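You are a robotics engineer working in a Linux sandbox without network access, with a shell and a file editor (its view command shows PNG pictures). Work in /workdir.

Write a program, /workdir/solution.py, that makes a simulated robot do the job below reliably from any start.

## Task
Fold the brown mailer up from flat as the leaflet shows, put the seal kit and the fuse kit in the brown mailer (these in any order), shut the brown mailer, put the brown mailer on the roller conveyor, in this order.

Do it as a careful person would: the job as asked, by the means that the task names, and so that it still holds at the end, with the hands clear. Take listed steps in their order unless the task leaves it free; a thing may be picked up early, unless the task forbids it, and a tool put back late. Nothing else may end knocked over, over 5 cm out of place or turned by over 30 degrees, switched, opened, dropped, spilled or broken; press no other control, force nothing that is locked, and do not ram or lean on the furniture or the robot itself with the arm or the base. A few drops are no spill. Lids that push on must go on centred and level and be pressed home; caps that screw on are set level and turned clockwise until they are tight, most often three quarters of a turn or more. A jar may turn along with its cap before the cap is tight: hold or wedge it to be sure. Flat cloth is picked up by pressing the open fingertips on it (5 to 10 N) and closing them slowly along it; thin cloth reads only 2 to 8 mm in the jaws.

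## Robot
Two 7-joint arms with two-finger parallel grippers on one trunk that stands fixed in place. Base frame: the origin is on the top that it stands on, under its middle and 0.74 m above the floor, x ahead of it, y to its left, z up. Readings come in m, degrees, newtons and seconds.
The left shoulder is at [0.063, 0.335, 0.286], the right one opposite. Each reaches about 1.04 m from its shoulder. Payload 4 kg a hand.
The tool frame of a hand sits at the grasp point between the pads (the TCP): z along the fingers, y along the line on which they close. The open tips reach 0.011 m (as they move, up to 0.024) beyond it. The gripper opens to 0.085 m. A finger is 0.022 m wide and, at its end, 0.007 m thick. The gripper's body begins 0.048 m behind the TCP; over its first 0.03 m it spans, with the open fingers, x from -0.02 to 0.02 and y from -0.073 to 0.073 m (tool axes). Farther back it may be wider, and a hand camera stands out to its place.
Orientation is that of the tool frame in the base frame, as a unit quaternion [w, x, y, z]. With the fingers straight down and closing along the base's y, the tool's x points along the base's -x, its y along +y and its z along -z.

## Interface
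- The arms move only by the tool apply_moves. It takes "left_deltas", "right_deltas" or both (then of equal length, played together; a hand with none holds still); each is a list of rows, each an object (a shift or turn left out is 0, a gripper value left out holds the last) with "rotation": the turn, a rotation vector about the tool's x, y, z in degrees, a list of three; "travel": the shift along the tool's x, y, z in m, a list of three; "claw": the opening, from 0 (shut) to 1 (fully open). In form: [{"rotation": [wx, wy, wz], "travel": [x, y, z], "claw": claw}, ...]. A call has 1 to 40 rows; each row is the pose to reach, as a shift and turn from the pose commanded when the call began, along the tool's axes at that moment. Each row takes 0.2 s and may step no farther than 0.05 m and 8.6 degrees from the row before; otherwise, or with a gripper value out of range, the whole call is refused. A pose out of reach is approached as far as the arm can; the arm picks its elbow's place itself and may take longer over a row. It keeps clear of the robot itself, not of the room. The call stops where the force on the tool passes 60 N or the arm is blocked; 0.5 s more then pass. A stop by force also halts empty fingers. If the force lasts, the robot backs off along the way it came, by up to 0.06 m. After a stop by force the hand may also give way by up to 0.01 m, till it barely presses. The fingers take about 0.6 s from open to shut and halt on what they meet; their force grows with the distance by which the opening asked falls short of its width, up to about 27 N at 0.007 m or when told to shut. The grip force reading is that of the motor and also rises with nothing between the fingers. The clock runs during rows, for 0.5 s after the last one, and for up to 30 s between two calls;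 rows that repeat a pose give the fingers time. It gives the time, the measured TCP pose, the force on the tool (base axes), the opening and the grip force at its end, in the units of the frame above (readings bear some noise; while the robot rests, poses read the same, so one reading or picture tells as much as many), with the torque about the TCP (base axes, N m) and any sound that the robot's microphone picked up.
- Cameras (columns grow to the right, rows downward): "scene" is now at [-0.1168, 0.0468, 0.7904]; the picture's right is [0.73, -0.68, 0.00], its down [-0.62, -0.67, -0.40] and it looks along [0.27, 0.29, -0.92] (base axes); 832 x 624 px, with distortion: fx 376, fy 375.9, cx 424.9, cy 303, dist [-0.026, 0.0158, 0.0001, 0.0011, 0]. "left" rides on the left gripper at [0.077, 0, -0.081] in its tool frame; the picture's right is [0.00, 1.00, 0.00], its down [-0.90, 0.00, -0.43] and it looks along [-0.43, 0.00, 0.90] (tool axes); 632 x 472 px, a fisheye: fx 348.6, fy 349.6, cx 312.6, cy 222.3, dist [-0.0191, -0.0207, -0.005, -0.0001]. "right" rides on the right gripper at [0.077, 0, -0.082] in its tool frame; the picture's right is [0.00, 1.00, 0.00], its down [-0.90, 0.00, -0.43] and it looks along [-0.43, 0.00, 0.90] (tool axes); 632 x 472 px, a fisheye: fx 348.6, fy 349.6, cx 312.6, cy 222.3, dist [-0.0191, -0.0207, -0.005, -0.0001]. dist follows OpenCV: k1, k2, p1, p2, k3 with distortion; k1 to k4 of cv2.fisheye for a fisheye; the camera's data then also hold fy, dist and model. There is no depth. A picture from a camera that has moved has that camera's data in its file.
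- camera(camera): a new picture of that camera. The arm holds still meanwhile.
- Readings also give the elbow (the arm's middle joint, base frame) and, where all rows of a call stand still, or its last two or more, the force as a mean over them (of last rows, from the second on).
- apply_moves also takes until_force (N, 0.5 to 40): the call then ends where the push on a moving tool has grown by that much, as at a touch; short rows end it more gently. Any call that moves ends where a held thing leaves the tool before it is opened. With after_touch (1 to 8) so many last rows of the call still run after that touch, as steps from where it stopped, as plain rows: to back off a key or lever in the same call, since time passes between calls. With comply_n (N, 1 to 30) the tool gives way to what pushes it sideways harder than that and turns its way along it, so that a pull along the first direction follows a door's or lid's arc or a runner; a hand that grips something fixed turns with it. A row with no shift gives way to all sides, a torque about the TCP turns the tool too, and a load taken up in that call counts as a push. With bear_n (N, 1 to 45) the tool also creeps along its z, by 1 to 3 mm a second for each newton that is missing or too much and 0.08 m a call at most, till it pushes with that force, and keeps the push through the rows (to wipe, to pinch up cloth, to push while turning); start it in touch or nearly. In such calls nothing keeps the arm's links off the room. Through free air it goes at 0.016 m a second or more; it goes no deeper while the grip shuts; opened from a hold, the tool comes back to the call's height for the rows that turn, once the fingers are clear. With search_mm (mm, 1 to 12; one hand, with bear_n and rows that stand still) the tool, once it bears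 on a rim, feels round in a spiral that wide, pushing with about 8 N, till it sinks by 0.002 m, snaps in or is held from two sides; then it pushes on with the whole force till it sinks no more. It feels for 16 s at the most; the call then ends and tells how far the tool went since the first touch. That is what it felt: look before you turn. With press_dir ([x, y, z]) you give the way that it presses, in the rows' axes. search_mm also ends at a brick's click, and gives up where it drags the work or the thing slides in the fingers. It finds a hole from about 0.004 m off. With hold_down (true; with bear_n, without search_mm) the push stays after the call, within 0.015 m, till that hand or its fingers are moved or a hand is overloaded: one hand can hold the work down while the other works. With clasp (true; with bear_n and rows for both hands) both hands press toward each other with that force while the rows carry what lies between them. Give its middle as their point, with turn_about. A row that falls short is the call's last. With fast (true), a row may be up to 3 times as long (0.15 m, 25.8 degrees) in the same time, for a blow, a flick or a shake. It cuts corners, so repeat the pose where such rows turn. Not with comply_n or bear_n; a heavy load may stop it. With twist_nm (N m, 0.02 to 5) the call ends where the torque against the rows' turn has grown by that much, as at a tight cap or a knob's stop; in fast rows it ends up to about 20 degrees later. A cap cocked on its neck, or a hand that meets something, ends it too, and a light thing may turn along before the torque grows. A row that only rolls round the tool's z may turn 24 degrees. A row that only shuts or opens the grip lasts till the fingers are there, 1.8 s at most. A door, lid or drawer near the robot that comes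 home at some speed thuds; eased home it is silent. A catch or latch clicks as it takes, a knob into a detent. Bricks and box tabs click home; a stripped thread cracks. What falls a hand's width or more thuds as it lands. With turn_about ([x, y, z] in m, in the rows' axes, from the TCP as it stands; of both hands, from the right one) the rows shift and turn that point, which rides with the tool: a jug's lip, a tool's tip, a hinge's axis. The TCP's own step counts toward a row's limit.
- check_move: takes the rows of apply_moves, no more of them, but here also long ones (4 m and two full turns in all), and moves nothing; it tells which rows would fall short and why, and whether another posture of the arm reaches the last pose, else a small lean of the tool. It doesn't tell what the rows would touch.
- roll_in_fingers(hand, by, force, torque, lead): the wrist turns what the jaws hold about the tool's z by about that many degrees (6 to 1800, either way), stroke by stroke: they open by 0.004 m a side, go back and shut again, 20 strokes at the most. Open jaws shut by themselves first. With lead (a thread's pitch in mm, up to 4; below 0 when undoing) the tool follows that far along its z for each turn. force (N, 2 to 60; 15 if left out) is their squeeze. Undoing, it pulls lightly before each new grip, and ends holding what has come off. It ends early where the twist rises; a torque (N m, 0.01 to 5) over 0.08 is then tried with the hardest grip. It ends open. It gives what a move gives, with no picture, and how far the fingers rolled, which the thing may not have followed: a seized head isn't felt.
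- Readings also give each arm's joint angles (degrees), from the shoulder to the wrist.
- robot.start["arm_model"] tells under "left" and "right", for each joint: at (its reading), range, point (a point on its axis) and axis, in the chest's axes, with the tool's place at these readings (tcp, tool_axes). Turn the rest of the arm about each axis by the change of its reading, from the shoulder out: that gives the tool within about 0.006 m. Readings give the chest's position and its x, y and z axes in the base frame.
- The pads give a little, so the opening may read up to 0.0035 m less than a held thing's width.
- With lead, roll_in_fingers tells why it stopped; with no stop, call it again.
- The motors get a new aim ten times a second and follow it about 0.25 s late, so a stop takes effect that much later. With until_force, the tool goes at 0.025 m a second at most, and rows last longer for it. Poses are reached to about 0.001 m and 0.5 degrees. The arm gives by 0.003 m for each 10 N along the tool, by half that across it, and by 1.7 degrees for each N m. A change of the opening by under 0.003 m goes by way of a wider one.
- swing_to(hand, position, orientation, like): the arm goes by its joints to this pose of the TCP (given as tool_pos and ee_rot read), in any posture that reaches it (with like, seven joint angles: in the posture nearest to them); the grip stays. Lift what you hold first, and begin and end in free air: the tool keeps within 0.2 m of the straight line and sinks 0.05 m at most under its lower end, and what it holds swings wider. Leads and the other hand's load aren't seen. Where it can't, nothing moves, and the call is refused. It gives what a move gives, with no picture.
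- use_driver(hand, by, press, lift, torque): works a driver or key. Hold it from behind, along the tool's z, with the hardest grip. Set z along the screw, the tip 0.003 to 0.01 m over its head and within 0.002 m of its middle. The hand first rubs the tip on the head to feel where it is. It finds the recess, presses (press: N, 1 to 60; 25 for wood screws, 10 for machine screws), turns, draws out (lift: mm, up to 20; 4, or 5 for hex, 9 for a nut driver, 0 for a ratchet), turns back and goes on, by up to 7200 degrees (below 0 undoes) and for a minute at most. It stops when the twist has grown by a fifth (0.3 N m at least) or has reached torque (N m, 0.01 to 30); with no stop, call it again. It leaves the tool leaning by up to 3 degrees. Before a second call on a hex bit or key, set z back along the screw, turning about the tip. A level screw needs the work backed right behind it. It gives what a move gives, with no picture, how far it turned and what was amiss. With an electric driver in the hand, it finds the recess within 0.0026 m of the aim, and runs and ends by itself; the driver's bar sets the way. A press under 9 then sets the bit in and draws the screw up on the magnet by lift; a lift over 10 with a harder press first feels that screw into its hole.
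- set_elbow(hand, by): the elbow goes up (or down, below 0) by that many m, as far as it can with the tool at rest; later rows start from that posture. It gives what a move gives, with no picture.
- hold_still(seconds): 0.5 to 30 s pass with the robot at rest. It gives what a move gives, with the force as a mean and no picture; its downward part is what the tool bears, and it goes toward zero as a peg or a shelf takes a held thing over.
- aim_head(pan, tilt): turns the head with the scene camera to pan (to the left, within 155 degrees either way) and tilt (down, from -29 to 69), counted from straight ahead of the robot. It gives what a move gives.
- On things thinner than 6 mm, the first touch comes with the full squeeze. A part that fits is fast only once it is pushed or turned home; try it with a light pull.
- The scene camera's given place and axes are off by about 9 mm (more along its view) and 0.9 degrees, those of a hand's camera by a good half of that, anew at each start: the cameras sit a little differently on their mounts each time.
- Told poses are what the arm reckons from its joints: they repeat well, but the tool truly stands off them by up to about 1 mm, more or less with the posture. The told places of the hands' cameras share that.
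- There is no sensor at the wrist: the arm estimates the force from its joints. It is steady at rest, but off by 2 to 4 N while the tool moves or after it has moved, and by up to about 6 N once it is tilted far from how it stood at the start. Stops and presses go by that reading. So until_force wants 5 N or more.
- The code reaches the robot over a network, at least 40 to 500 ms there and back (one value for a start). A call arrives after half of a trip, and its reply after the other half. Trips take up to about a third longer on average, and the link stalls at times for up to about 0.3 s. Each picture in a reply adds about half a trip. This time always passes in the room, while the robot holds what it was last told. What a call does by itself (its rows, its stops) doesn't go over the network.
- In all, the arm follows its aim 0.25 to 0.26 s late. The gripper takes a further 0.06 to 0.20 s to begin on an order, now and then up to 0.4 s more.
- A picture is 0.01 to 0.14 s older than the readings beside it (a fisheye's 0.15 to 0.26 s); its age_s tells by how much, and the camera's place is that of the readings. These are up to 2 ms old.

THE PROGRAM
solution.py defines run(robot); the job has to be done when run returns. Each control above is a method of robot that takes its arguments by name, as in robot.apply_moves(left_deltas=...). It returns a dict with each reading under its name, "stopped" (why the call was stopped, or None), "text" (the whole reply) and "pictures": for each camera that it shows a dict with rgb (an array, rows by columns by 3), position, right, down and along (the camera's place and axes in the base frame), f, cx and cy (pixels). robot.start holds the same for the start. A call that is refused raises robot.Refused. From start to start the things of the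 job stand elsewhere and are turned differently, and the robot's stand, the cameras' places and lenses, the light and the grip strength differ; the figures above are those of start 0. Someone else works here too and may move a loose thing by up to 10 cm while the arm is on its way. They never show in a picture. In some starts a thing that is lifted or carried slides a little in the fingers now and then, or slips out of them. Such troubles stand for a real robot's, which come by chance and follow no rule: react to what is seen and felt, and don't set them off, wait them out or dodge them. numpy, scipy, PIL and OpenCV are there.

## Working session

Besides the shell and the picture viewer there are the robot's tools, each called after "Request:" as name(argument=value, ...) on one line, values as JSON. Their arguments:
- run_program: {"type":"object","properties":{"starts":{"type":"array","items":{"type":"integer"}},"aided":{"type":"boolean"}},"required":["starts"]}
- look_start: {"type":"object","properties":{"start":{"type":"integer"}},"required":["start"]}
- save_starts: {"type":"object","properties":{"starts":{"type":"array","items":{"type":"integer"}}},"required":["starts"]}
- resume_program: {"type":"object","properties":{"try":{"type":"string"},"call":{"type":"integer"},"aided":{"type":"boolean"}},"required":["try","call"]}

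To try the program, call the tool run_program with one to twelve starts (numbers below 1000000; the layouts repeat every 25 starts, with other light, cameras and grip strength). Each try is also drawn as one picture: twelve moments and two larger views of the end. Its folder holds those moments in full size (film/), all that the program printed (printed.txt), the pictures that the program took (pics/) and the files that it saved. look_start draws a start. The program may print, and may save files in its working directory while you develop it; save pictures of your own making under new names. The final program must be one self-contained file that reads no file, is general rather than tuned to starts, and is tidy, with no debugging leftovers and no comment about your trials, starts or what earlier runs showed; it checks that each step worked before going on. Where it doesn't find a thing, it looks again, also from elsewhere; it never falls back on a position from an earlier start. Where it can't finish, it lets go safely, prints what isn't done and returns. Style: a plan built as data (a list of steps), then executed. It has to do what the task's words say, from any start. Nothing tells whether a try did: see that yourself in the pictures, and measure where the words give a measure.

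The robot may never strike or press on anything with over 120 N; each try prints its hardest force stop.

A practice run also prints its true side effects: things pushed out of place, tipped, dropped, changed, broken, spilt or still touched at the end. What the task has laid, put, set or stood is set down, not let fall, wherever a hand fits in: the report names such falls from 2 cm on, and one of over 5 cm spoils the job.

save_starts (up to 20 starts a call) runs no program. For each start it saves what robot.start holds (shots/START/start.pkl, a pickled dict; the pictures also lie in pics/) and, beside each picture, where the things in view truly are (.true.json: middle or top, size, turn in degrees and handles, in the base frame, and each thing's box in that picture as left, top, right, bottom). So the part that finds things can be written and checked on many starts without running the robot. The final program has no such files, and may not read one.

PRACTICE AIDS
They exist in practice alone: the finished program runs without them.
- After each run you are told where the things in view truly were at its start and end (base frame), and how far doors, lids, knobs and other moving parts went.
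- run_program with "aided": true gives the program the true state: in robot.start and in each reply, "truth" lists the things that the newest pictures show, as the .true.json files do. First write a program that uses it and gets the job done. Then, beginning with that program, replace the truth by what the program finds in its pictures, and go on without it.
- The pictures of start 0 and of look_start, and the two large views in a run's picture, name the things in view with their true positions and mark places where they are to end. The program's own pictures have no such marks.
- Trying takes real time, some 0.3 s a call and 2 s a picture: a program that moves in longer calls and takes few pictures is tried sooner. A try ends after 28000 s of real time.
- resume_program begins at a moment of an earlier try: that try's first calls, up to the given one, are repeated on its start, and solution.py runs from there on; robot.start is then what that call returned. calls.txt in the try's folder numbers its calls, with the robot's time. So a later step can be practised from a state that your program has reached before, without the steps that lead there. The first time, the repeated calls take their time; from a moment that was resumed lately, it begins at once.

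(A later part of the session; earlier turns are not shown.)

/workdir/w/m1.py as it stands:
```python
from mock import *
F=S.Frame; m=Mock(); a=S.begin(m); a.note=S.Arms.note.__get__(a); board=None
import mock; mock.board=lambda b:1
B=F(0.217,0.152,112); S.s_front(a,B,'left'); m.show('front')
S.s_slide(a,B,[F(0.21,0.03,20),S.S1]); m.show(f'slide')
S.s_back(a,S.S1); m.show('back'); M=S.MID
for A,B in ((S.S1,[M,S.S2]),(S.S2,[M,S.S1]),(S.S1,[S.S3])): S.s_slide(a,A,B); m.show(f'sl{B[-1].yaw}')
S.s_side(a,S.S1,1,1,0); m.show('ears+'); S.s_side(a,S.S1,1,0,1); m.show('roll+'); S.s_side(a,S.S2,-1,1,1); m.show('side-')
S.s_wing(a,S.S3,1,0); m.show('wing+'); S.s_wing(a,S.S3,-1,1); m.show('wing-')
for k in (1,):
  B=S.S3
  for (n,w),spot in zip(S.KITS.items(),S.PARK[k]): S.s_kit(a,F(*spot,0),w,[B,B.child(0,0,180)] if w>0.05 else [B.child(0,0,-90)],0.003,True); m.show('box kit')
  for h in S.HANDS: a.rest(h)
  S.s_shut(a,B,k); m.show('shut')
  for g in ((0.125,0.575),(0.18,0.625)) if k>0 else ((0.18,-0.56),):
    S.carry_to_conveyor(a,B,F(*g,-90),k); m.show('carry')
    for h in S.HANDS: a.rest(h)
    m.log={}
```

```bash
cd /workdir; cat s/a_core.py s/b_model.py
```

```text
"""Folds a mailer up from its flat blank, packs two kits in it, shuts it and sets it on the conveyor.

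Lengths are in metres and angles in degrees. The mailer's frame has its origin under the middle of the
floor panel, x along its length and y toward the lid; `side` (+1 or -1) names the end at +x or -x.
"""
import itertools
from typing import NamedTuple

import cv2
import numpy as np
from scipy.optimize import least_squares
from scipy.spatial.transform import Rotation


class Trouble(Exception):
    """A step did not have its effect."""


def expect(condition, complaint):
    if not condition:
        raise Trouble(complaint)


# ---------------------------------------------------------------- geometry

X, Y, UP = np.eye(3)


def vec(*values):
    return np.array(values, float)


def unit(v):
    return np.asarray(v, float) / np.linalg.norm(v)


def turn(axis, angle):
    return Rotation.from_rotvec(unit(axis) * np.radians(angle)).as_matrix()


def turn_between(a, b):
    """The rotation vector that takes the axes a to the axes b, in the axes a."""
    return np.degrees(Rotation.from_matrix(a.T @ b).as_rotvec())


def polar(angle, radius=1.0):
    return radius * vec(np.cos(np.radians(angle)), np.sin(np.radians(angle)))


def wrap(angle):
    return (angle + 180) % 360 - 180


def axes(fingers, camera):
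    """Tool axes from the way the fingers point and the side that the camera is on."""
    z = unit(fingers)
    x = unit(camera - z * (camera @ z))
    return np.column_stack([x, np.cross(z, x), z])


class Frame(NamedTuple):
    """A place and heading on the table."""
    x: float
    y: float
    yaw: float

    @property
    def axes(self):
        return turn(UP, self.yaw)

    def point(self, *local):
        return vec(self.x, self.y, 0) + self.axes @ vec(*local)

    def way(self, *local):
        return self.axes @ vec(*local)

    def child(self, x, y, yaw=0.0):
        return Frame(*self.point(x, y, 0)[:2], self.yaw + yaw)

    def toward(self, other, part):
        return Frame(*(vec(*self) + part * vec(other.x - self.x, other.y - self.y, wrap(other.yaw - self.yaw))))

    def near(self, other, distance, angle):
        return np.hypot(self.x - other.x, self.y - other.y) < distance and abs(wrap(self.yaw - other.yaw)) < angle

    def down(self, camera, lean_x=0.0, lean_y=0.0):
        """Tool axes with the fingers down, the camera toward `camera` and the wrist leaning toward x and y."""
        lean = Rotation.from_rotvec(np.radians([-lean_y, lean_x, 0])).as_matrix()
        return self.axes @ lean @ axes(-UP, camera)


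# ---------------------------------------------------------------- the hands and arms

HANDS = ("left", "right")
OTHER = {"left": "right", "right": "left"}
SIGN = {"left": 1, "right": -1}
OPENING = 0.085
FINGER_HALF_WIDTH = 0.011
FINGER_THICKNESS = 0.007
UPPER_ARM, FOREARM, WRIST_TO_TCP = 0.4208, 0.3143, 0.3095
JOINT_LIMITS = vec(175, 126, 175, 145, 175, 117, 175)
SWING_HEIGHT = 0.30


class Pose(NamedTuple):
    p: np.ndarray
    axes: np.ndarray
    claw: float

    def shifted(self, shift):
        return self._replace(p=self.p + shift)

    def backed(self, distance):
        return self.shifted(-distance * self.axes[:, 2])

    def opened(self, claw):
        return self._replace(claw=claw)

    @property
    def tip(self):
        return self.p + self.axes[:, 2] * finger_reach(self.claw)


def finger_reach(claw):
    """How far the fingertips stand beyond the TCP at this opening."""
    return np.sqrt(0.0575 ** 2 - (0.0426 * claw - 0.0056) ** 2) - 0.033


def tip_at(point, tool, claw, x=0.0, y=0.0):
    """The pose that brings the spot (x, y) of the plane through the fingertips to `point`."""
    return Pose(point - tool @ vec(x, y, finger_reach(claw)), tool, claw)


def shoulder(hand):
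    return vec(0.06, 0.33 * SIGN[hand], 0.2857)


def posture(hand, pose):
    """Joint angles, elbow and wrist for a pose, with the elbow up; None where it is out of reach."""
    start, wrist = shoulder(hand), pose.p - pose.axes[:, 2] * WRIST_TO_TCP
    span = np.linalg.norm(wrist - start)
    if not UPPER_ARM - FOREARM < span < UPPER_ARM + FOREARM:
        return None
    line = (wrist - start) / span
    along = (UPPER_ARM ** 2 - FOREARM ** 2 + span ** 2) / (2 * span)
    elbow = start + line * along + unit(UP - line * line[2]) * np.sqrt(UPPER_ARM ** 2 - along ** 2)
    heading = np.degrees(np.arctan2(line[1], line[0]))
    link, angles = turn(UP, heading), [heading]
    upper, fore = link.T @ (elbow - start), link.T @ (wrist - elbow)
    raised, bent = np.degrees(np.arctan2(upper[0], upper[2])), np.degrees(np.arctan2(fore[0], fore[2]))
    angles += [raised, 0, (bent - raised) % 360]
    link = link @ turn(Y, bent)
    z = link.T @ pose.axes[:, 2]
    angles += [np.degrees(np.arctan2(z[1], z[0])), np.degrees(np.arccos(np.clip(z[2], -1, 1)))]
    x = (link @ turn(UP, angles[4]) @ turn(Y, angles[5])).T @ -pose.axes[:, 0]
    angles.append(np.degrees(np.arctan2(x[1], x[0])))
    s = SIGN[hand]
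    return vec(*angles) * vec(-s, 1, s, 1, s, 1, s), elbow, wrist


def arm_balls(hand, pose, elbow, wrist):
    """Balls (x, y, z, radius) that cover a hand and its arm."""
    jaw, knuckle = OPENING / 2 * pose.claw, 0.042 + 0.013 * pose.claw
    local = [(0, s * y, z, r) for s in (1, -1)
             for y, z, r in ((jaw + 0.004, 0.01, 0.012), (jaw + 0.015, -0.015, 0.016), (knuckle, -0.055, 0.021))]
    local += [(0, 0, -z, 0.043) for z in (0.09, 0.14, 0.2, 0.26)]
    local += [(0.083, 0, -0.093, 0.024), (-0.038, 0, -0.095, 0.02), (0.058, 0.018, -0.147, 0.034), (0.058, -0.018, -0.147, 0.034)]
    local = np.array(local)
    links = np.vstack([np.linspace(wrist, elbow, 6), np.linspace(elbow, shoulder(hand), 7)[1:5]])
    return np.vstack([np.column_stack([pose.p + local[:, :3] @ pose.axes.T, local[:, 3]]),
                      np.column_stack([links, np.full(len(links), 0.047)])])


# Upright posts of the robot: x, y, radius, bottom, top.
POSTS = [(0, 0, 0.046, 0, 0.09), (-0.005, 0, 0.028, 0, 0.9), (0.04, 0, 0.028, 0.08, 0.1), (-0.07, 0, 0.032, 0, 0.03),
         (0.06, 0.33, 0.047, 0, 0.3), (0.06, -0.33, 0.047, 0, 0.3)]


def leeway(hand, pose):
    """The least room that a pose leaves to the robot's posts and to the joints' ends (2 mm a degree)."""
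    found = posture(hand, pose)
    if found is None:
        return -1.0
    angles, elbow, wrist = found
    x, y, z, radius = arm_balls(hand, pose, elbow, wrist).T
    rooms = [0.002 * np.min(JOINT_LIMITS - abs(angles)), 0.002 * (angles[3] - 15)]
    for px, py, thick, bottom, top in POSTS:
        beside = np.hypot(x - px, y - py) - thick
        beyond = np.maximum(0, np.maximum(z - top, bottom - z))
        rooms.append(np.min(np.where(beyond > 0, np.hypot(np.maximum(beside, 0), beyond), beside) - radius))
    return min(rooms)


def path_leeway(hand, poses):
    """The least leeway along a path; none where a joint would have to wrap round."""
    least = min(leeway(hand, pose) for pose in poses)
    if least > -1 and np.abs(np.diff([posture(hand, pose)[0] for pose in poses], axis=0)).max() > 150:
        return -0.5
    return least


class Arms:
    """Moves the hands through poses given in the base frame and keeps the latest readings."""

    def __init__(self, robot):
        self.robot, self.reading, self.sounds, self.aim = robot, dict(robot.start), "", {}
        for hand in HANDS:
            self.aim[hand] = self.measured(hand, min(1.0, self.width(hand) / OPENING))

    def note(self, reply):
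        self.reading.update(reply)
        self.sounds += str(reply.get("heard") or "")
        return reply.get("stopped")

    def measured(self, hand, claw=None):
        w, x, y, z = self.reading[hand + "_ee_rot"]
        return Pose(vec(*self.reading[hand + "_tool_pos"]), Rotation.from_quat([x, y, z, w]).as_matrix(),
                    self.aim[hand].claw if claw is None else claw)

    def width(self, hand):
        return self.reading[hand + "_width"]

    def force(self, hand):
        return vec(*self.reading[hand + "_force"])

    def rows(self, hand, poses, step=0.03, twist=7.0):
        """The poses with as many between them as keep each row within `step` and `twist`."""
        rows, last = [], self.aim[hand]
        for pose in poses:
            spin = turn_between(last.axes, pose.axes)
            count = max(1, int(np.ceil(max(np.linalg.norm(pose.p - last.p) / step, np.linalg.norm(spin) / twist))))
            rows += [Pose(last.p + t * (pose.p - last.p), last.axes @ Rotation.from_rotvec(np.radians(t * spin)).as_matrix(),
                          last.claw + t * (pose.claw - last.claw)) for t in np.arange(1, count + 1) / count]
            last = pose
        return rows

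    def deltas(self, hand, rows):
        start = self.aim[hand]
        return [{"travel": (start.axes.T @ (row.p - start.p)).tolist(), "rotation": turn_between(start.axes, row.axes).tolist(),
                 "claw": float(np.clip(row.claw, 0, 1))} for row in rows]

    def play(self, paths, **options):
        """Runs rows for one hand or both; returns why they were stopped, if they were."""
        count = max(map(len, paths.values()))
        for first in range(0, count, 40):
            part = {hand: (rows + rows[-1:] * count)[first:min(count, first + 40)] for hand, rows in paths.items()}
            stopped = self.note(self.robot.apply_moves(**{hand + "_deltas": self.deltas(hand, rows) for hand, rows in part.items()}, **options))
            for hand, rows in part.items():
                fell_short = np.linalg.norm(self.measured(hand).p - rows[-1].p) > 0.03
                self.aim[hand] = self.measured(hand, rows[-1].claw) if stopped or fell_short or "bear_n" in options else rows[-1]
            if stopped:
                return stopped
        return None

    def move(self, hand, *poses, step=0.03, twist=7.0, pause=0):
        """Goes through the poses, and on from there where a flap that slid off the fingers ended the call."""
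        poses += poses[-1:] * pause
        for _ in range(4):
            rows = self.rows(hand, poses, step, twist)
            stopped = self.play({hand: rows})
            if not stopped:
                break
            expect("left the tool" in stopped, f"the {hand} hand was stopped: {stopped}")
            poses = tuple(rows[int(np.argmin([np.linalg.norm(row.p - self.aim[hand].p) for row in rows])):])
        expect(np.linalg.norm(self.aim[hand].p - poses[-1].p) < 0.005, f"the {hand} hand did not get where it was sent")

    def feel(self, hand, pose, force=6):
        """Moves slowly toward a pose; tells whether something was touched on the way."""
        return bool(self.play({hand: self.rows(hand, [pose], step=0.002)}, until_force=force))

    def bear(self, hand, force):
        """Presses down with a hand and leaves it pressing."""
        pose = self.aim[hand]
        self.play({hand: [pose] * 5}, bear_n=force, hold_down=True, press_dir=(pose.axes.T @ -UP).tolist())

    def settle(self, hand):
        """Takes the measured pose for the commanded one and returns to the aim, so that no drift is left."""
        goal = self.aim[hand]
        self.move(hand, goal, goal)
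        self.aim[hand] = self.measured(hand)
        self.move(hand, goal, goal)

    def wait(self, seconds):
        self.note(self.robot.hold_still(seconds=seconds))

    @staticmethod
    def overhead(hand, pose):
        """A pose above the given one, high enough to swing from and within the arm's reach."""
        pose = pose.shifted(UP * max(0, SWING_HEIGHT - pose.tip[2]))
        while np.linalg.norm(pose.backed(WRIST_TO_TCP).p - shoulder(hand)) > UPPER_ARM + FOREARM - 0.02:
            pose = pose.shifted(0.01 * unit((shoulder(hand) - pose.p) * vec(1, 1, 0)))
        return pose

    def travel(self, hand, goal):
        """Goes up, over by the joints, which puts the elbow up again, and down to the goal."""
        start, end = self.overhead(hand, self.aim[hand]), self.overhead(hand, goal)
        self.move(hand, start.opened(goal.claw) if self.aim[hand].tip[2] > 0.2 else start, step=0.045)
        x, y, z, w = Rotation.from_matrix(end.axes).as_quat()
        like = np.clip(posture(hand, end)[0], 2 - JOINT_LIMITS, JOINT_LIMITS - 2)
        try:
            stopped = self.note(self.robot.swing_to(hand=hand, position=end.p.tolist(), orientation=[w, x, y, z], like=like.tolist()))
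            self.aim[hand] = self.measured(hand)
            expect(not stopped, f"the {hand} arm was stopped: {stopped}")
        except self.robot.Refused:
            print('swing refused', hand, end.p)
            expect(path_leeway(hand, [self.aim[hand]] + self.rows(hand, [end])) > 0, f"the {hand} arm found no way")
        self.move(hand, end, goal, step=0.045)

    def rest(self, hand, heading=25):
        """Takes a hand out of the way, with its arm turned by `heading` to its own side."""
        out = Frame(*shoulder(hand)[:2], heading * SIGN[hand])
        goal = Pose(out.point(0.34, 0, 0.34), out.down(X), self.aim[hand].claw)
        if np.linalg.norm(self.aim[hand].p - goal.p) > 0.02:
            self.travel(hand, goal)


# ---------------------------------------------------------------- the mailer

CARD = 0.003
FLOOR_X, FLOOR_Y = 0.088, 0.054
WALL, LID, TUCK = 0.0585, 0.1048, 0.052
SIDE_WALL, RIM, INNER_WALL = 0.059, 0.0067, 0.0558
EAR_X, WING_X = 0.085, 0.0765
DOUBLE_WALL = 0.0097
```

```bash
cd /workdir; cat s/c_fold.py
```

```text
# ---------------------------------------------------------------- folding

# Card keeps about 0.6 of a fold that is held for a while, so each crease is taken well beyond its place.
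CREASE_SECONDS = 15
ROLL_Y = -0.015
LEDGE_CLAW = 0.55
LEDGE_OFFSET = OPENING / 2 * LEDGE_CLAW + FINGER_THICKNESS / 2


def on_panel(lengths, angles):
    """Reach, height and slope at the end of a chain of panels, on the outer face of the last one."""
    slopes = np.cumsum(angles)
    reach, height = sum(polar(slope, length) for length, slope in zip(lengths, slopes))
    down, out = polar(slopes[-1], CARD / 2)
    return reach + out, CARD / 2 + height - down, slopes[-1]


def press_down(arms, hand, point, tool, claw, force=35):
    """Sets the fingertips on a point of the mailer and leaves them pressing there."""
    above = tip_at(point + 0.009 * UP, tool, claw)
    arms.travel(hand, above.backed(0.1))
    arms.move(hand, above.backed(0.07))
    touched_early = arms.feel(hand, above, 8)
    expect(not touched_early and arms.feel(hand, above.shifted(-0.022 * UP)), "the holding hand did not land where it should")
    arms.bear(hand, force)


def let_go(arms, hand):
    """Takes a pressing hand off the mailer."""
    pose = arms.measured(hand).shifted(0.015 * UP)
    arms.move(hand, pose, pose)
    arms.aim[hand] = arms.measured(hand)
    arms.move(hand, pose.backed(0.11))


class Flap:
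    """A flat flap that one hand lifts off the table: it lies along -y of `hinge` and is `length` long.

    The first finger to touch it is the one toward `first` times x of `hinge`.
    """

    def __init__(self, arms, hand, hinge, length, first=1):
        self.arms, self.hand, self.hinge, self.length, self.first = arms, hand, hinge, length, first
        self.tool = hinge.down(-Y)

    def finger(self, which, reach, height, lean=0.0, roll=0.0, yaw=0.0):
        """The pose that has the leading edge of a fingertip (first +1, second -1, 0 between them) at this spot."""
        across, offset = self.hinge.way(1, 0, 0), which * self.first * LEDGE_OFFSET
        tool = turn(across, lean) @ turn(self.hinge.way(0, -1, 0), self.first * roll) @ turn(UP, self.first * yaw) @ self.tool
        return tip_at(self.hinge.point(offset, -reach, height), tool, LEDGE_CLAW,
                      -FINGER_HALF_WIDTH, offset * np.sign(self.tool[:, 1] @ across))

    def get_under(self):
        """One fingertip pushes on the cut edge and raises it by friction; the other slips in below."""
        arms, hand, edge = self.arms, self.hand, self.length
        arms.travel(hand, self.finger(1, edge + 0.008, 0.08, yaw=6))
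        arms.move(hand, self.finger(1, edge + 0.008, 0.006, yaw=6))
        arms.settle(hand)
        arms.feel(hand, self.finger(1, edge + 0.008, -0.003, yaw=6), 5)
        low = max(arms.measured(hand).tip[2], -0.001) + 0.0005
        expect(low < 0.0027, "the fingers came down on the flap, not beside it")
        beside = self.finger(1, edge + 0.008, low, yaw=6)
        arms.move(hand, beside, beside, self.finger(1, edge - 0.003, low, yaw=6), step=0.003)
        edge -= 0.0035
        arms.move(hand, self.finger(1, edge, low + 0.0095, roll=9, yaw=6), self.finger(1, edge, low + 0.0095, roll=9),
                  self.finger(-1, edge, low + 0.001, roll=9, yaw=-6), step=0.002, twist=2)

    def lifting(self, reach, height, lean, progress, depth):
        """A pose with the second finger `depth` under the edge; the hand comes square as `progress` goes to 1."""
        left = 1 - min(1.0, progress)
        pose = self.finger(-1, reach - 0.003 * left, height, lean, 9 * left, -6 * left)
        return pose.backed(-depth)


def front_wall_hold(box):
    return box.point(0, 0.025, CARD), box.down(Y, 0, 11), 1.0


def front_wall_room(box, hand):
    """The leeway that both arms and the ears have if this hand raises the front wall here."""
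    flap = Flap(None, hand, box.child(0, -FLOOR_Y), WALL)
    poses = [flap.finger(1, WALL + 0.008, 0, yaw=6), flap.finger(-1, WALL, 0, roll=9, yaw=-6),
             flap.finger(0, 0.03, 0.05, lean=22), flap.finger(0, -0.043, 0.02, lean=22)]
    ears = np.array([box.point(x, y, 0) for x in (-0.133, -0.1, 0.1, 0.133) for y in (-0.11, -0.08, -0.05, -0.02, 0)])
    free = min(np.hypot(ears[:, 0] - x, ears[:, 1] - y).min() - radius for x, y, radius, _, _ in POSTS)
    return min(free, leeway(OTHER[hand], tip_at(*front_wall_hold(box))), *(leeway(hand, pose) for pose in poses))


def raise_front_wall(arms, box, hand):
    flap = Flap(arms, hand, box.child(0, -FLOOR_Y), WALL)
    flap.get_under()
    arms.move(hand, *[flap.lifting(*(polar(a, WALL) + vec(0, CARD / 2)), min(22, 0.6 * (a - 10)), (a - 10) / 30, 0.009)
                      for a in range(20, 71, 10)], step=0.004, twist=3)

    def pushing(angle):
        return flap.finger(0, *on_panel([0.047], [angle])[:2], lean=22)

    arms.move(hand, *map(pushing, np.linspace(80, 157, 12)))
    arms.wait(CREASE_SECONDS)
    arms.move(hand, *map(pushing, np.linspace(150, 70, 8)), pushing(70).shifted(0.08 * UP))


def raise_back_wall(arms, box, hand):
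    """Lifts the wall by the far end of the lid, lets it sink back, and then folds it over from low behind."""
    flap = Flap(arms, hand, box.child(0, FLOOR_Y, 180), WALL + LID + TUCK - 0.0003)
    flap.get_under()

    def lifting(angle, depth):
        reach, height, slope = on_panel((WALL, LID, TUCK), (angle, min(0.42 * angle, 13), min(0.12 * angle, 3)))
        lean = min(1.2 * slope, 35)
        if slope < 90 - lean:
            return flap.lifting(reach, height + CARD / 2, lean, slope / 16, depth)
        return flap.lifting(*(vec(reach, height) - polar(slope, depth)), lean, 1, 0)

    arms.move(hand, *[lifting(a, 0.011 + 0.0001 * a) for a in (4, 8, 12, 16, 20, 25, 30, 35, *np.linspace(40, 98, 9))], step=0.02, twist=3)
    arms.move(hand, *[lifting(a, 0.02) for a in np.linspace(90, 20, 8)])

    def pushing(angle, radius=0.046):
        reach, height, _ = on_panel([radius], [angle])
        tool = turn(flap.hinge.way(1, 0, 0), np.interp(angle, (60, 150), (43, 35))) @ flap.tool
        return tip_at(flap.hinge.point(0, -reach, height), tool, 0, -FINGER_HALF_WIDTH)

    arms.move(hand, pushing(20, 0.22), pushing(7, 0.17), pushing(28), step=0.015)
    arms.move(hand, *map(pushing, np.linspace(32, 166, 28)))
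    arms.wait(CREASE_SECONDS)
    arms.move(hand, *map(pushing, np.linspace(160, 55, 10)), pushing(25, 0.06), pushing(8, 0.17), pushing(15, 0.25), pushing(40, 0.31))


def fold_ears(arms, box, hand, side):
    """Swings the two ears of one end inward, pushing low down with the shut fingers."""
    def at(x, y, z):
        return tip_at(box.point(side * x, y, z), box.down(-Y, side * 44, np.interp(y, (-0.06, 0.02), (10, 0))), 0)

    def pushing(wall, angle):
        cos, sin = polar(angle)
        off = CARD / 2 + 0.005 * abs(sin) + FINGER_HALF_WIDTH * abs(cos)
        return at(EAR_X + 0.039 * cos + off * sin, wall * (FLOOR_Y - 0.039 * sin + off * cos), 0.009)

    arms.travel(hand, at(0.15, -0.04, 0.1))
    for wall in (-1, 1):
        arms.move(hand, at(0.152, wall * 0.06, 0.02), at(0.15, wall * 0.106, 0.015), at(0.117, wall * 0.106, 0.009))
        arms.move(hand, *[pushing(wall, a) for a in np.linspace(-20, 155, 22)], pause=15)
        arms.move(hand, *[pushing(wall, a) for a in np.linspace(155, 70, 8)], at(0.14, 0, 0.02))
    arms.move(hand, at(0.15, 0, 0.1))


def raise_side(arms, box, hand, side):
    """Stands the outer wall up against the ears and breaks the two creases at its top."""
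    length = SIDE_WALL + RIM + INNER_WALL + 0.002
    flap = Flap(arms, hand, box.child(side * FLOOR_X, 0, 90 * side), length, -side)
    flap.get_under()
    arms.move(hand, *[flap.lifting(*(polar(a, length) + vec(0, CARD / 2)), min(a / 2, 15), a / 20, 0.012)
                      for a in (8, 12, 16, 20, 30, 40, 50, 60, 70)], step=0.008, twist=3)
    folds = ((80, 0, 0.047), (90, 0, 0.047), (93, 10, 0.047), (93, 25, 0.047), (93, 45, 0.047), (93, 60, 0.04),
             (93, 70, 0.03), (93, 80, 0.022), (93, 90, 0.018))
    arms.move(hand, *[flap.finger(0, *on_panel((SIDE_WALL, RIM, out), (wall, top / 2, top / 2))[:2], lean=15)
                      for wall, top, out in folds], step=0.005, pause=2)
    pose = arms.aim[hand]
    arms.move(hand, *[pose.shifted(box.way(side * x, 0, z)) for x, z in ((0, 0.04), (0.03, 0.06), (0.09, 0.06))], step=0.01)


def roll_side(arms, box, hand, side):
    """With the jaws astride the wall, combs the inner wall down and pinches it against the outer one."""
    outside = FLOOR_X + CARD / 2

    def astride(x, z, lean, gap, back=0.0):
        tool = box.down(Y, lean * side)
        inner = np.sign(tool[:, 1] @ box.way(-side, 0, 0))
        return tip_at(box.point(side * x, ROLL_Y, z), tool, gap / OPENING, 0, inner * (gap / 2 + back))

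    def folding(wall, top, out, clear=0.0):
        reach, height, slope = on_panel((SIDE_WALL, RIM, out), (wall, top / 2, top / 2))
        return astride(FLOOR_X + reach + clear, height + clear, 15, 0.06, np.interp(slope, (150, 180), (FINGER_THICKNESS, 0)))

    arms.travel(hand, folding(45, 50, 0.04, 0.04))
    arms.move(hand, folding(45, 50, 0.04), folding(60, 60, 0.04), folding(75, 70, 0.035), folding(88, 80, 0.03), step=0.008)
    comb = ((0.06, 0.064, 15, 0.105), (0.062, 0.06, 14, 0.094), (0.062, 0.054, 9, 0.09), (0.06, 0.044, 4, outside),
            (0.059, 0.034, 0, outside), (0.058, 0.014, 0, outside))
    arms.move(hand, *[astride(x, z, lean, outer - x) for x, z, lean, outer in comb], step=0.003)
    for z, gap in ((0.015, 0.024), (0.016, 0.016), (0.017, 0.008), (0.018, 0)):
        held = max(min(gap + 0.004, arms.width(hand)), DOUBLE_WALL)
        arms.move(hand, astride(outside - held, z, 0, held).opened(gap / OPENING), step=0.003, pause=2)
    expect(0.007 < arms.width(hand) < 0.013, "the inner wall did not come down against the outer one")


def latch_side(arms, box, hand, side):
    """Strokes the pinched inner wall down, and presses on its rim, till the tabs click into the floor."""
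    tool = box.down(Y)

    def astride(z, gap):
        return tip_at(box.point(side * (FLOOR_X + CARD / 2 - DOUBLE_WALL / 2), ROLL_Y, z), tool, DOUBLE_WALL / OPENING).opened(gap / OPENING)

    def on_rim(z):
        return tip_at(box.point(side * 0.079, ROLL_Y, z), tool, 0)

    arms.sounds = ""
    for _ in range(3):
        arms.move(hand, astride(0.009, 0), step=0.002, pause=2)
        arms.move(hand, astride(0.009, 0.005), astride(0.007, 0.005), astride(0.007, 0.008), step=0.001, pause=3)
        DEBUG('stroke', hand)
        arms.move(hand, astride(0.012, 0.03), pause=2)
        arms.move(hand, astride(0.085, 0.03))
        arms.move(hand, on_rim(0.085), pause=2)
        arms.move(hand, on_rim(0.066), on_rim(0.053), step=0.003, pause=2)
        DEBUG('rim', hand)
        arms.move(hand, on_rim(0.085))
        if arms.sounds.count("click") >= 2:
            return
        arms.move(hand, astride(0.085, 0.05), pause=1)
        arms.move(hand, astride(0.018, 0.05), astride(0.018, 0), pause=4)
    raise Trouble("the tabs did not click home")


def slide(arms, box, stops):
    """Takes the front wall between the fingers of the hand that is best placed and slides the mailer through the stops."""
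    def pinching(grip, frame, z=0.03, claw=0.0):
        _, along, camera, lean = grip
        tool = frame.down(camera * X, lean, -1)
        return tip_at(frame.point(along, -FLOOR_Y - 0.0005, 0.03), tool, claw).backed((z - 0.03) / -tool[2, 2])

    frames = [a.toward(b, t) for a, b in zip([box] + stops, stops) for t in np.linspace(0, 1, 12)]
    grip = max(itertools.product(HANDS, (-0.05, -0.025, 0.025, 0.05), (1, -1), (0, -12, 12)),
               key=lambda g: path_leeway(g[0], [pinching(g, f, claw=0.4) for f in frames]) - abs(g[3]) / 4000)
    hand = grip[0]
    arms.rest(OTHER[hand])
    arms.travel(hand, pinching(grip, box, 0.09, 0.4))
    arms.move(hand, pinching(grip, box, claw=0.4))
    arms.move(hand, pinching(grip, box), pause=3)
    expect(0.001 < arms.width(hand) < 0.005, "the front wall is not between the fingers")
    arms.move(hand, *[pinching(grip, f) for f in frames], step=0.012, twist=4)
    arms.move(hand, pinching(grip, stops[-1], claw=0.4), pause=2)
    arms.move(hand, pinching(grip, stops[-1], 0.11, 0.4))
    return hand


class Lid(NamedTuple):
    """The lid's axes when it is `angle` forward of upright: across it, off its inner face, and along it."""
    box: Frame
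    angle: float

    def way(self, across, off, along):
        return self.box.axes @ turn(X, self.angle) @ vec(across, -off, along)

    def point(self, across, off, along):
        return self.box.point(0, FLOOR_Y + 0.001, CARD / 2 + WALL) + self.way(across, off, along)


def front_finger_at(lid, point, tool, gap, back):
    """The pose with a spot of the fingertip that is before the lid, `back` behind its pad, at `point`."""
    front = np.sign(tool[:, 1] @ lid.way(0, 1, 0))
    return tip_at(point, tool, gap / OPENING, 0, front * (gap / 2 + back))


def crease_wing(arms, box, hand, side, lid_angle, gap):
    """From the side, one finger swings the wing round; then the jaws press it back onto the lid."""
    def pose(angle, out, off, opening, back=0.0):
        lid = Lid(box, angle)
        cos, sin = polar(35)
        tool = axes(-lid.way(side * cos, 0, sin), lid.way(side * sin, 0, -cos))
        return front_finger_at(lid, lid.point(side * (WING_X + out), off, 0.052), tool, opening, back)

    def swinging(angle):
        out, off = polar(angle, 0.034) + polar(angle - 90, 0.002)
        out += 0.006 * np.sin(np.radians(angle))
        return pose(lid_angle + np.interp(angle, (0, 60, 120), (0, 8, 5)), out, off, np.interp(angle, (0, 70), (0.005, 0.06)),
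                    np.interp(angle, (60, 120), (FINGER_THICKNESS, 0)))

    arms.travel(hand, pose(lid_angle, 0.11, -0.028, 0.005))
    arms.move(hand, pose(lid_angle, 0.034, -0.028, 0.005), step=0.015)
    DEBUG('wing ready', hand)
    arms.move(hand, *map(swinging, np.linspace(0, 135, 20)), pose(lid_angle, -0.027, 0.02, 0.03), step=0.005)
    arms.move(hand, pose(lid_angle, -0.027, gap - CARD / 2, gap), step=0.003, pause=3)
    DEBUG('wing shut', hand)
    return pose


def crease_tuck(arms, lid, hand):
    """While the other hand holds the lid, the shut fingers swing the tuck flap round and press it toward the lid."""
    tool = axes(-lid.way(0, 0, 1), -lid.way(0, 1, 0))

    def swinging(angle, radius=0.038):
        out, off = polar(angle, radius) + polar(angle - 90, CARD / 2)
        return tip_at(lid.point(0, off, LID + out), tool, 0, np.interp(angle, (70, 110), (-FINGER_HALF_WIDTH, FINGER_HALF_WIDTH)))

    arms.travel(hand, swinging(-15, 0.09))
    arms.move(hand, swinging(-25), step=0.015)
    for a in (40, 90, 130, 172):
        arms.move(hand, *map(swinging, np.linspace(a - 35, a, 6)), step=0.005)
        DEBUG('tuck %d' % a, hand, OTHER[hand])
    arms.wait(CREASE_SECONDS)
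    arms.move(hand, *map(swinging, np.linspace(165, 70, 8)), swinging(40, 0.09))


def shut_lid(arms, box, hand, side):
    """One finger pushes the lid over while the other keeps the tuck flap inside the front wall."""
    tool = box.down(-side * X)
    rear = np.sign(tool[:, 1] @ box.way(0, 1, 0))

    def pushing(angle, along, gap):
        return tip_at(Lid(box, angle).point(-side * 0.012, -CARD / 2, along), tool, gap / OPENING, 0, rear * gap / 2)

    def at_ridge(angle, clear=0.0):
        return pushing(angle, LID, 0.075).shifted(box.way(0, clear, -0.018))

    def tucking(angle, along, tuck):
        drop, run = polar(angle, LID - along)
        return pushing(angle, along, run + drop * np.tan(np.radians(180 - angle - tuck)) + CARD)

    arms.travel(hand, at_ridge(-42, 0.012).shifted(0.08 * UP))
    arms.move(hand, at_ridge(-42, 0.012))
    arms.move(hand, *map(at_ridge, np.linspace(-42, 0, 8)), step=0.006)
    DEBUG('lid 0', hand)
    for angle, along, gap in ((15, 0.082, 0.075), (30, 0.072, 0.078), (42, 0.06, 0.08), (50, 0.05, 0.08)):
        arms.move(hand, pushing(angle, along, gap), step=0.004)
    DEBUG('lid 50', hand)
    for angle, tuck in ((50, 112), (56, 112), (62, 110), (68, 106)):
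        arms.move(hand, tucking(angle, 0.05, tuck), step=0.003, pause=2)
        DEBUG('lid %d' % angle, hand, OTHER[hand])
    for angle, along, gap in ((68, 0.05, 0.075), (78, 0.062, 0.07), (86, 0.07, 0.062), (92, 0.07, 0.062)):
        arms.move(hand, pushing(angle, along, gap), step=0.004, pause=1)
        DEBUG('lid %d' % angle, hand, OTHER[hand])
    arms.wait(5)
    arms.move(hand, arms.aim[hand].shifted(0.08 * UP), step=0.01)
    DEBUG('lid free', hand)
    arms.move(hand, tip_at(box.point(-side * 0.012, -0.038, 0.13), tool, 0), pause=2)
    arms.move(hand, tip_at(box.point(-side * 0.012, -0.038, 0.055), tool, 0), step=0.004, pause=5)
    DEBUG('lid pressed', hand, OTHER[hand])
    arms.move(hand, arms.aim[hand].shifted(0.08 * UP), step=0.01)
```

```bash
cd /workdir; cat s/d_pack.py s/dev.py s/exp.py
```

```text
# ---------------------------------------------------------------- moving things

class Grip(NamedTuple):
    """A way to take a kit across its width, with the camera toward its x: the lean and the shift along the kit."""
    hand: str
    lean: float
    shift: float

    def pose(self, kit, base, gap):
        """The hand's pose for a kit whose underside is at the height `base`."""
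        height = base + 0.007 + FINGER_HALF_WIDTH * 0.6 * abs(np.sin(np.radians(self.lean)))
        return tip_at(kit.point(self.shift, 0, height), kit.down(X, self.lean), gap / OPENING)


def choose_grip(kit, width, targets, leans, shifts):
    """The grip, the kit's heading and the target that leave most room both where the kit lies and where it goes."""
    def merit(choice):
        grip, *frames = choice
        room = min(0.025, *(leeway(grip.hand, grip.pose(frame, 0, width + 0.02)) for frame in frames))
        return room - abs(grip.lean) / 5000 - abs(grip.shift) / 4

    grips = [Grip(*choice) for choice in itertools.product(HANDS, leans, shifts)]
    best = max(itertools.product(grips, (kit, kit.child(0, 0, 180)), targets), key=merit)
    print('grip', best[0], round(merit(best), 3))
    return best


def take_kit(arms, grip, kit, width):
    hand, ready = grip.hand, grip.pose(kit, 0, width).opened((width + 0.02) / OPENING)
    arms.move(hand, ready.shifted(0.04 * UP))
    arms.move(hand, ready, step=0.01)
    arms.move(hand, ready.opened(0), pause=2)
    expect(abs(arms.width(hand) - width) < 0.006, "the kit is not between the fingers")
    arms.move(hand, ready.opened(0).shifted(0.05 * UP), step=0.012)


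def put_kit(arms, grip, target, base, width):
    hand, down = grip.hand, grip.pose(target, base, width).opened(0)
    arms.travel(hand, down.shifted(0.1 * UP))
    expect(abs(arms.width(hand) - width) < 0.006, "the kit slipped from the fingers")
    arms.move(hand, down.shifted(0.04 * UP))
    arms.feel(hand, down.shifted(-0.006 * UP), 5)
    print('put: above', round(arms.measured(hand).p[2] - down.p[2], 4), arms.force(hand))
    loose = arms.aim[hand].shifted(0.001 * UP).opened((width + 0.005) / OPENING)
    arms.move(hand, loose, pause=3)
    arms.move(hand, loose.shifted(0.1 * UP), step=0.015)


def drag(arms, hand, spot, shift):
    """Presses on the flat blank and draws it along; it follows by a bit under half of the stroke."""
    tools = [Frame(0, 0, yaw).down(X, lean) for yaw in range(0, 360, 45) for lean in (0, -20)]
    tool = max(tools, key=lambda t: min(0.03, path_leeway(hand, [tip_at(spot + k * shift, t, 0) for k in np.linspace(0, 1, 4)])) - t[2, 2] / 20)
    start = tip_at(spot, tool, 0)
    arms.travel(hand, start.shifted(0.02 * UP))
    expect(arms.feel(hand, start.shifted(-0.005 * UP)), "the fingers did not meet the blank")
    pose = arms.aim[hand]
    arms.play({hand: arms.rows(hand, [pose, pose.shifted(shift)], step=0.008)}, bear_n=8, press_dir=(tool.T @ -UP).tolist())
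    arms.move(hand, arms.aim[hand].shifted(0.05 * UP))


def clasping(box, base, toward, hand, squeeze):
    """The pose of a hand against its end of the shut mailer; the hand that is farther from the conveyor leans far out."""
    side = -SIGN[hand]
    tool = turn(box.way(-1, 0, 0), 28) @ box.down(-side * X, side * (42 if side == toward else 6))
    return tip_at(box.point(side * (FLOOR_X + CARD / 2 - squeeze), 0, base + 0.034), tool, 0.55, FINGER_HALF_WIDTH)


def carry_to_conveyor(arms, box, goal, toward):
    """Clasps the mailer by its ends, lifts it round the arm's foot and sets it down on the rollers."""
    def both(*waypoints, step=0.015):
        count = [int(np.hypot(np.hypot(a[0].x - b[0].x, a[0].y - b[0].y), a[1] - b[1]) / step + abs(a[2] - b[2]) / 0.002) + 1
                 for a, b in zip(waypoints, waypoints[1:])]
        states = [(a[0].toward(b[0], t), a[1] + t * (b[1] - a[1]), a[2] + t * (b[2] - a[2]))
                  for a, b, n in zip(waypoints, waypoints[1:], count) for t in np.arange(1, n + 1) / n]
        return {hand: [clasping(frame, base, toward, hand, squeeze) for frame, base, squeeze in states] for hand in HANDS}

    for hand in HANDS:
        arms.travel(hand, clasping(box, 0.08, toward, hand, -0.02))
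        arms.move(hand, clasping(box, 0, toward, hand, -0.02))
    tight = 0.006
    arms.play(both((box, 0, -0.02), (box, 0, tight), (box, 0, tight)))
    DEBUG('clasp', *HANDS)
    via = [Frame(0.29, 0.12 * toward, box.yaw), Frame(0.3, 0.4 * toward, goal.yaw)]
    arms.play(both((box, 0, tight), (box, 0.03, tight), step=0.005))
    DEBUG('lifted', *HANDS)
    arms.play(both((box, 0.03, tight), (box, 0.18, tight), (via[0], 0.2, tight), (via[1], 0.2, tight), (goal._replace(x=max(goal.x, 0.2)), 0.16, tight),
                   (goal, 0.1, tight), (goal, 0.075, tight)))
    DEBUG('over', *HANDS)
    touched = arms.play(both((goal, 0.075, tight), (goal, 0.03, tight), step=0.002), until_force=6)
    DEBUG('down', *HANDS)
    expect(touched, "the mailer did not meet the conveyor")
    base = np.mean([arms.aim[hand].p[2] - clasping(goal, 0, toward, hand, 0).p[2] for hand in HANDS])
    arms.play({hand: arms.rows(hand, [arms.aim[hand].shifted(goal.way(-SIGN[hand] * 0.025, 0, 0))], step=0.002) for hand in HANDS})
    arms.play({hand: arms.rows(hand, [clasping(goal, base + 0.1, toward, hand, -0.03)]) for hand in HANDS})


np.set_printoptions(suppress=True,precision=4,linewidth=200)
SHORT={'brown mailer ':'','left ':'L','right ':'R',' wall':'','front':'F','back':'B',' ear':'e','outer':'o','inner':'i','lid wing':'w','tuck flap':'tuck',' top':'t'}
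DEV={'known':{}}
def truth(cams):
    arms=DEV['arms']; d={}
    for c in cams:
        r=arms.robot.camera(camera=c); t=r.get('truth',[])
        DEV.setdefault('shots',[]).append((c,round(arms.reading['time']),{k:v for k,v in r['pictures'][c].items() if k!='rgb'},t)); __import__('pickle').dump(DEV['shots'],open('shots.pkl','wb'))
        if isinstance(t,dict): t=t.get('things',t)
        for x in t: d[x['name']]=x
    return d
def DEBUG(tag,*hands,cams=None):
    arms=DEV['arms']
    if DEV.get('mock'): return
    t=f"{tag} t={arms.reading['time']:.0f}"
    for h in hands:
        t+=f" |{h[0]} e={((arms.measured(h).p-arms.aim[h].p)*1000).round().astype(int)} F={arms.force(h).round().astype(int)} w={arms.width(h)}"
    d=truth(cams or hands[:1] or ('scene',)); m=d.get('brown mailer',{}); t+=f" | {m.get('centre')} {m.get('yaw')}"
    if m.get('tilt'): t+=f" tilt {m['tilt']}"
    for n,x in sorted(d.items()):
        if 'mailer' in n and 'now' in x:
            for a,c in SHORT.items(): n=n.replace(a,c)
            if abs(DEV['known'].get(n,0)-x['now'])>0.7: t+=f" {n}={x['now']:.0f}"; DEV['known'][n]=x['now']
    print(t.replace(', 0.002]',']').replace('wallt','t')); return d
def true_frame(cams,name='brown mailer'):
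    for c in cams:
        m=truth((c,)).get(name)
        if m: return Frame(*m['centre'][:2],m['yaw'])
def begin(robot):
    arms=DEV['arms']=Arms(robot); note=arms.note
    def noisy(reply):
        for k,v in reply.items():
            if 'reach' in k or 'clear' in k or k=='heard': print('  !',round(reply.get('time',0)),k[:30],str(v)[:110],reply.get('stopped') or '')
        return note(reply)
    arms.note=noisy
    return arms
S1=Frame(0.19,0,-46); S2=Frame(0.19,0,-134); S3=Frame(0.2,0,-90); MID=Frame(0.205,0,-90)
def S4(m): return Frame(0.2,-0.04*m,-90+30*m)
KITS={'fuse kit':0.046,'seal kit':0.052}
PARK={1:[(0.165,-0.262),(0.175,-0.34)],-1:[(0.175,0.345),(0.30,0.345)]}
def hold_far(arms,box,hand,side): press_down(arms,hand,box.point(-0.04*side,0,CARD),box.down(-side*X,-10*side),0)
def free(arms,worker): arms.rest(worker); let_go(arms,OTHER[worker]); arms.rest(OTHER[worker])
def s_front(arms,box,hand):
    press_down(arms,OTHER[hand],*front_wall_hold(box),30); raise_front_wall(arms,box,hand); DEBUG('front',hand); free(arms,hand)
def s_back(arms,box,hand='left'):
    press_down(arms,OTHER[hand],box.point(0,-0.018,CARD),box.down(-Y,0,-15),1,30); raise_back_wall(arms,box,hand); DEBUG('back',hand); free(arms,hand)
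def s_slide(arms,box,stops): hand=slide(arms,box,stops); arms.rest(hand); DEBUG('slid')
def s_side(arms,box,side,ears,roll):
    hand='right' if side>0 else 'left'
    press_down(arms,OTHER[hand],box.point((-0.04 if roll else -0.02)*side,0.01,CARD),box.down(-side*X-0.75*Y,(-6 if roll else 0)*side,4),0)
    if ears: fold_ears(arms,box,hand,side); DEBUG('ears',hand)
    if roll:
        raise_side(arms,box,hand,side); DEBUG('up',hand); roll_side(arms,box,hand,side); DEBUG('roll',hand); latch_side(arms,box,hand,side)
    free(arms,hand)
def s_wing(arms,box,side,tuck,gap=0.012):
    DEBUG('w'); lam=DEV['known'].get('lid',-43)+DEV['known'].get('B',88)-90
    hand='right' if side>0 else 'left'; other=OTHER[hand]; hold_far(arms,box,other,side); pose=crease_wing(arms,box,hand,side,lam,gap)
    held=lambda a: pose(a,-0.027,gap-CARD/2,gap)
    if tuck:
        let_go(arms,other); arms.rest(other)
        arms.move(hand,held(lam).opened(0),pause=2); arms.move(hand,*[pose(a,-0.027,0.0045,0.006).opened(0) for a in np.linspace(lam,-20,5)],step=0.005); DEBUG('lid up',hand)
        crease_tuck(arms,Lid(box,-20),other); DEBUG('tuck free',other); arms.rest(other)
        arms.move(hand,*[held(a).opened(0) for a in np.linspace(-20,lam,5)],step=0.005)
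    else: arms.wait(CREASE_SECONDS)
    arms.move(hand,pose(lam,-0.027,0.06,0.08),step=0.006,pause=2); arms.move(hand,pose(lam,0.06,0.06,0.08),step=0.015); DEBUG('wing free',hand)
    arms.rest(hand)
    if not tuck: let_go(arms,other); arms.rest(other)
def s_kit(arms,kit,width,targets,base,into):
    grip,kit,target=choose_grip(kit,width,targets,*(((0,),(0,)) if into else ((0,-15,15,-30,30,-42),(0,-0.02,0.02)))); arms.rest(OTHER[grip.hand],75)
    arms.travel(grip.hand,grip.pose(kit,0.1,width+0.02)); take_kit(arms,grip,kit,width); put_kit(arms,grip,target,base,width); return target,grip.hand
def s_shut(arms,box,m):
    holder='right' if m>0 else 'left'; hand=OTHER[holder]; tool=box.down(m*X,6*m,5)
    press_down(arms,holder,box.point(m*0.0925,-0.01,0.062),tool,0,20); shut_lid(arms,box,hand,m); DEBUG('shut',hand); free(arms,hand); DEBUG('end')
def s_park(arms,m,find):
    order=sorted(KITS,key=lambda n:find(n).y*m)
    for n,spot in zip(order,PARK[m][::-1]): s_kit(arms,find(n),KITS[n],[Frame(*spot,y) for y in (0,180)],0,False)
    for h in HANDS: arms.rest(h)
def s_drag(arms,goal):
    for _ in range(8):
        box=true_frame(('scene',)); need=vec(goal[0]-box.x,goal[1]-box.y,0); print('drag',box)
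        if front_wall_room(box,'left')>0.015: break
        shift=need/0.45; shift*=min(1,0.16/np.linalg.norm(shift))
        hand='right' if box.y>0 else 'left'; drag(arms,hand,box.point(0,0,CARD)-0.27*shift,shift); arms.rest(hand)
    return box
def look(n='brown mailer'): return true_frame(('scene','left','right'),n)
def run(robot):
    arms=begin(robot); m=1; conv=truth(('scene',))['roller conveyor']['top']
    s_park(arms,m,look)
    box=s_drag(arms,(0.215,0.14))
    s_front(arms,box,'left')
    s_slide(arms,look(),[Frame(0.21,0.03,20),S1]); s_back(arms,look()); DEBUG('S')
    s_side(arms,look(),1,1,0); DEBUG('S')
    s_slide(arms,look(),[MID,S2]); s_side(arms,look(),-1,1,1); DEBUG('S')
    s_slide(arms,look(),[MID,S1]); s_side(arms,look(),1,0,1); DEBUG('S')
    s_slide(arms,look(),[S3]); s_wing(arms,look(),1,0); DEBUG('S'); s_wing(arms,look(),-1,1); DEBUG('S')
    finish(arms,m,conv)
def finish(arms,m,conv):
    box=look(); s_kit(arms,look('fuse kit'),0.046,[box.child(0,0.002,-90)],0.003,True)
    s_kit(arms,look('seal kit'),0.052,[box.child(0,0,0),box.child(0,0,180)],0.02,True)
    for h in HANDS: arms.rest(h)
    d=DEBUG('kits'); print([(n,d[n]['centre'],d[n]['yaw']) for n in KITS if n in d])
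    s_shut(arms,look(),m)
    carry_to_conveyor(arms,look(),Frame(min(conv[0]+0.14,0.18),conv[1],-90),m)
    for h in HANDS: arms.rest(h)
    DEBUG('done',cams=('scene','left'))
```

```bash
cd /workdir; sh w/mk 2>/dev/null || bash w/mk; cat w/mk; cd w; python3 m1.py | tail -20; cd ..
```

```text
cd /workdir; cat s/a_*.py s/b_*.py s/c_*.py s/d_*.py s/dev.py s/exp.py 2>/dev/null > solution.py; python3 -m py_compile solution.py
front        t=  61 arms=6 l.J4=11 r.post=32
slide        t=  86 r.post=31
back         t= 162 arms=26 r.J4=4 r.post=32
sl-134       t= 182 l.post=15
sl-46        t= 203 l.post=15
sl-90        t= 219 
ears+        t= 274 arms=34 l.post=31
roll+        t= 350 arms=9 l.J4=6 l.post=27
side-        t= 454 arms=9 r.J4=6 r.post=27
wing+        t= 511 l.J4=6
wing-        t= 590 l.J4=6 r.J4=6
grip Grip(hand='left', lean=0, shift=0) 0.025
put: above -0.006 [0. 0. 0.]
box kit      t= 616 arms=34 l.post=28
grip Grip(hand='left', lean=0, shift=0) 0.011
put: above -0.006 [0. 0. 0.]
box kit      t= 639 arms=17 l.post=7
shut         t= 710 arms=11 l.J7=11 l.post=25 r.J4=6
carry        t= 747 r.J4=2 r.post=12
carry        t= 795 r.J4=2
```

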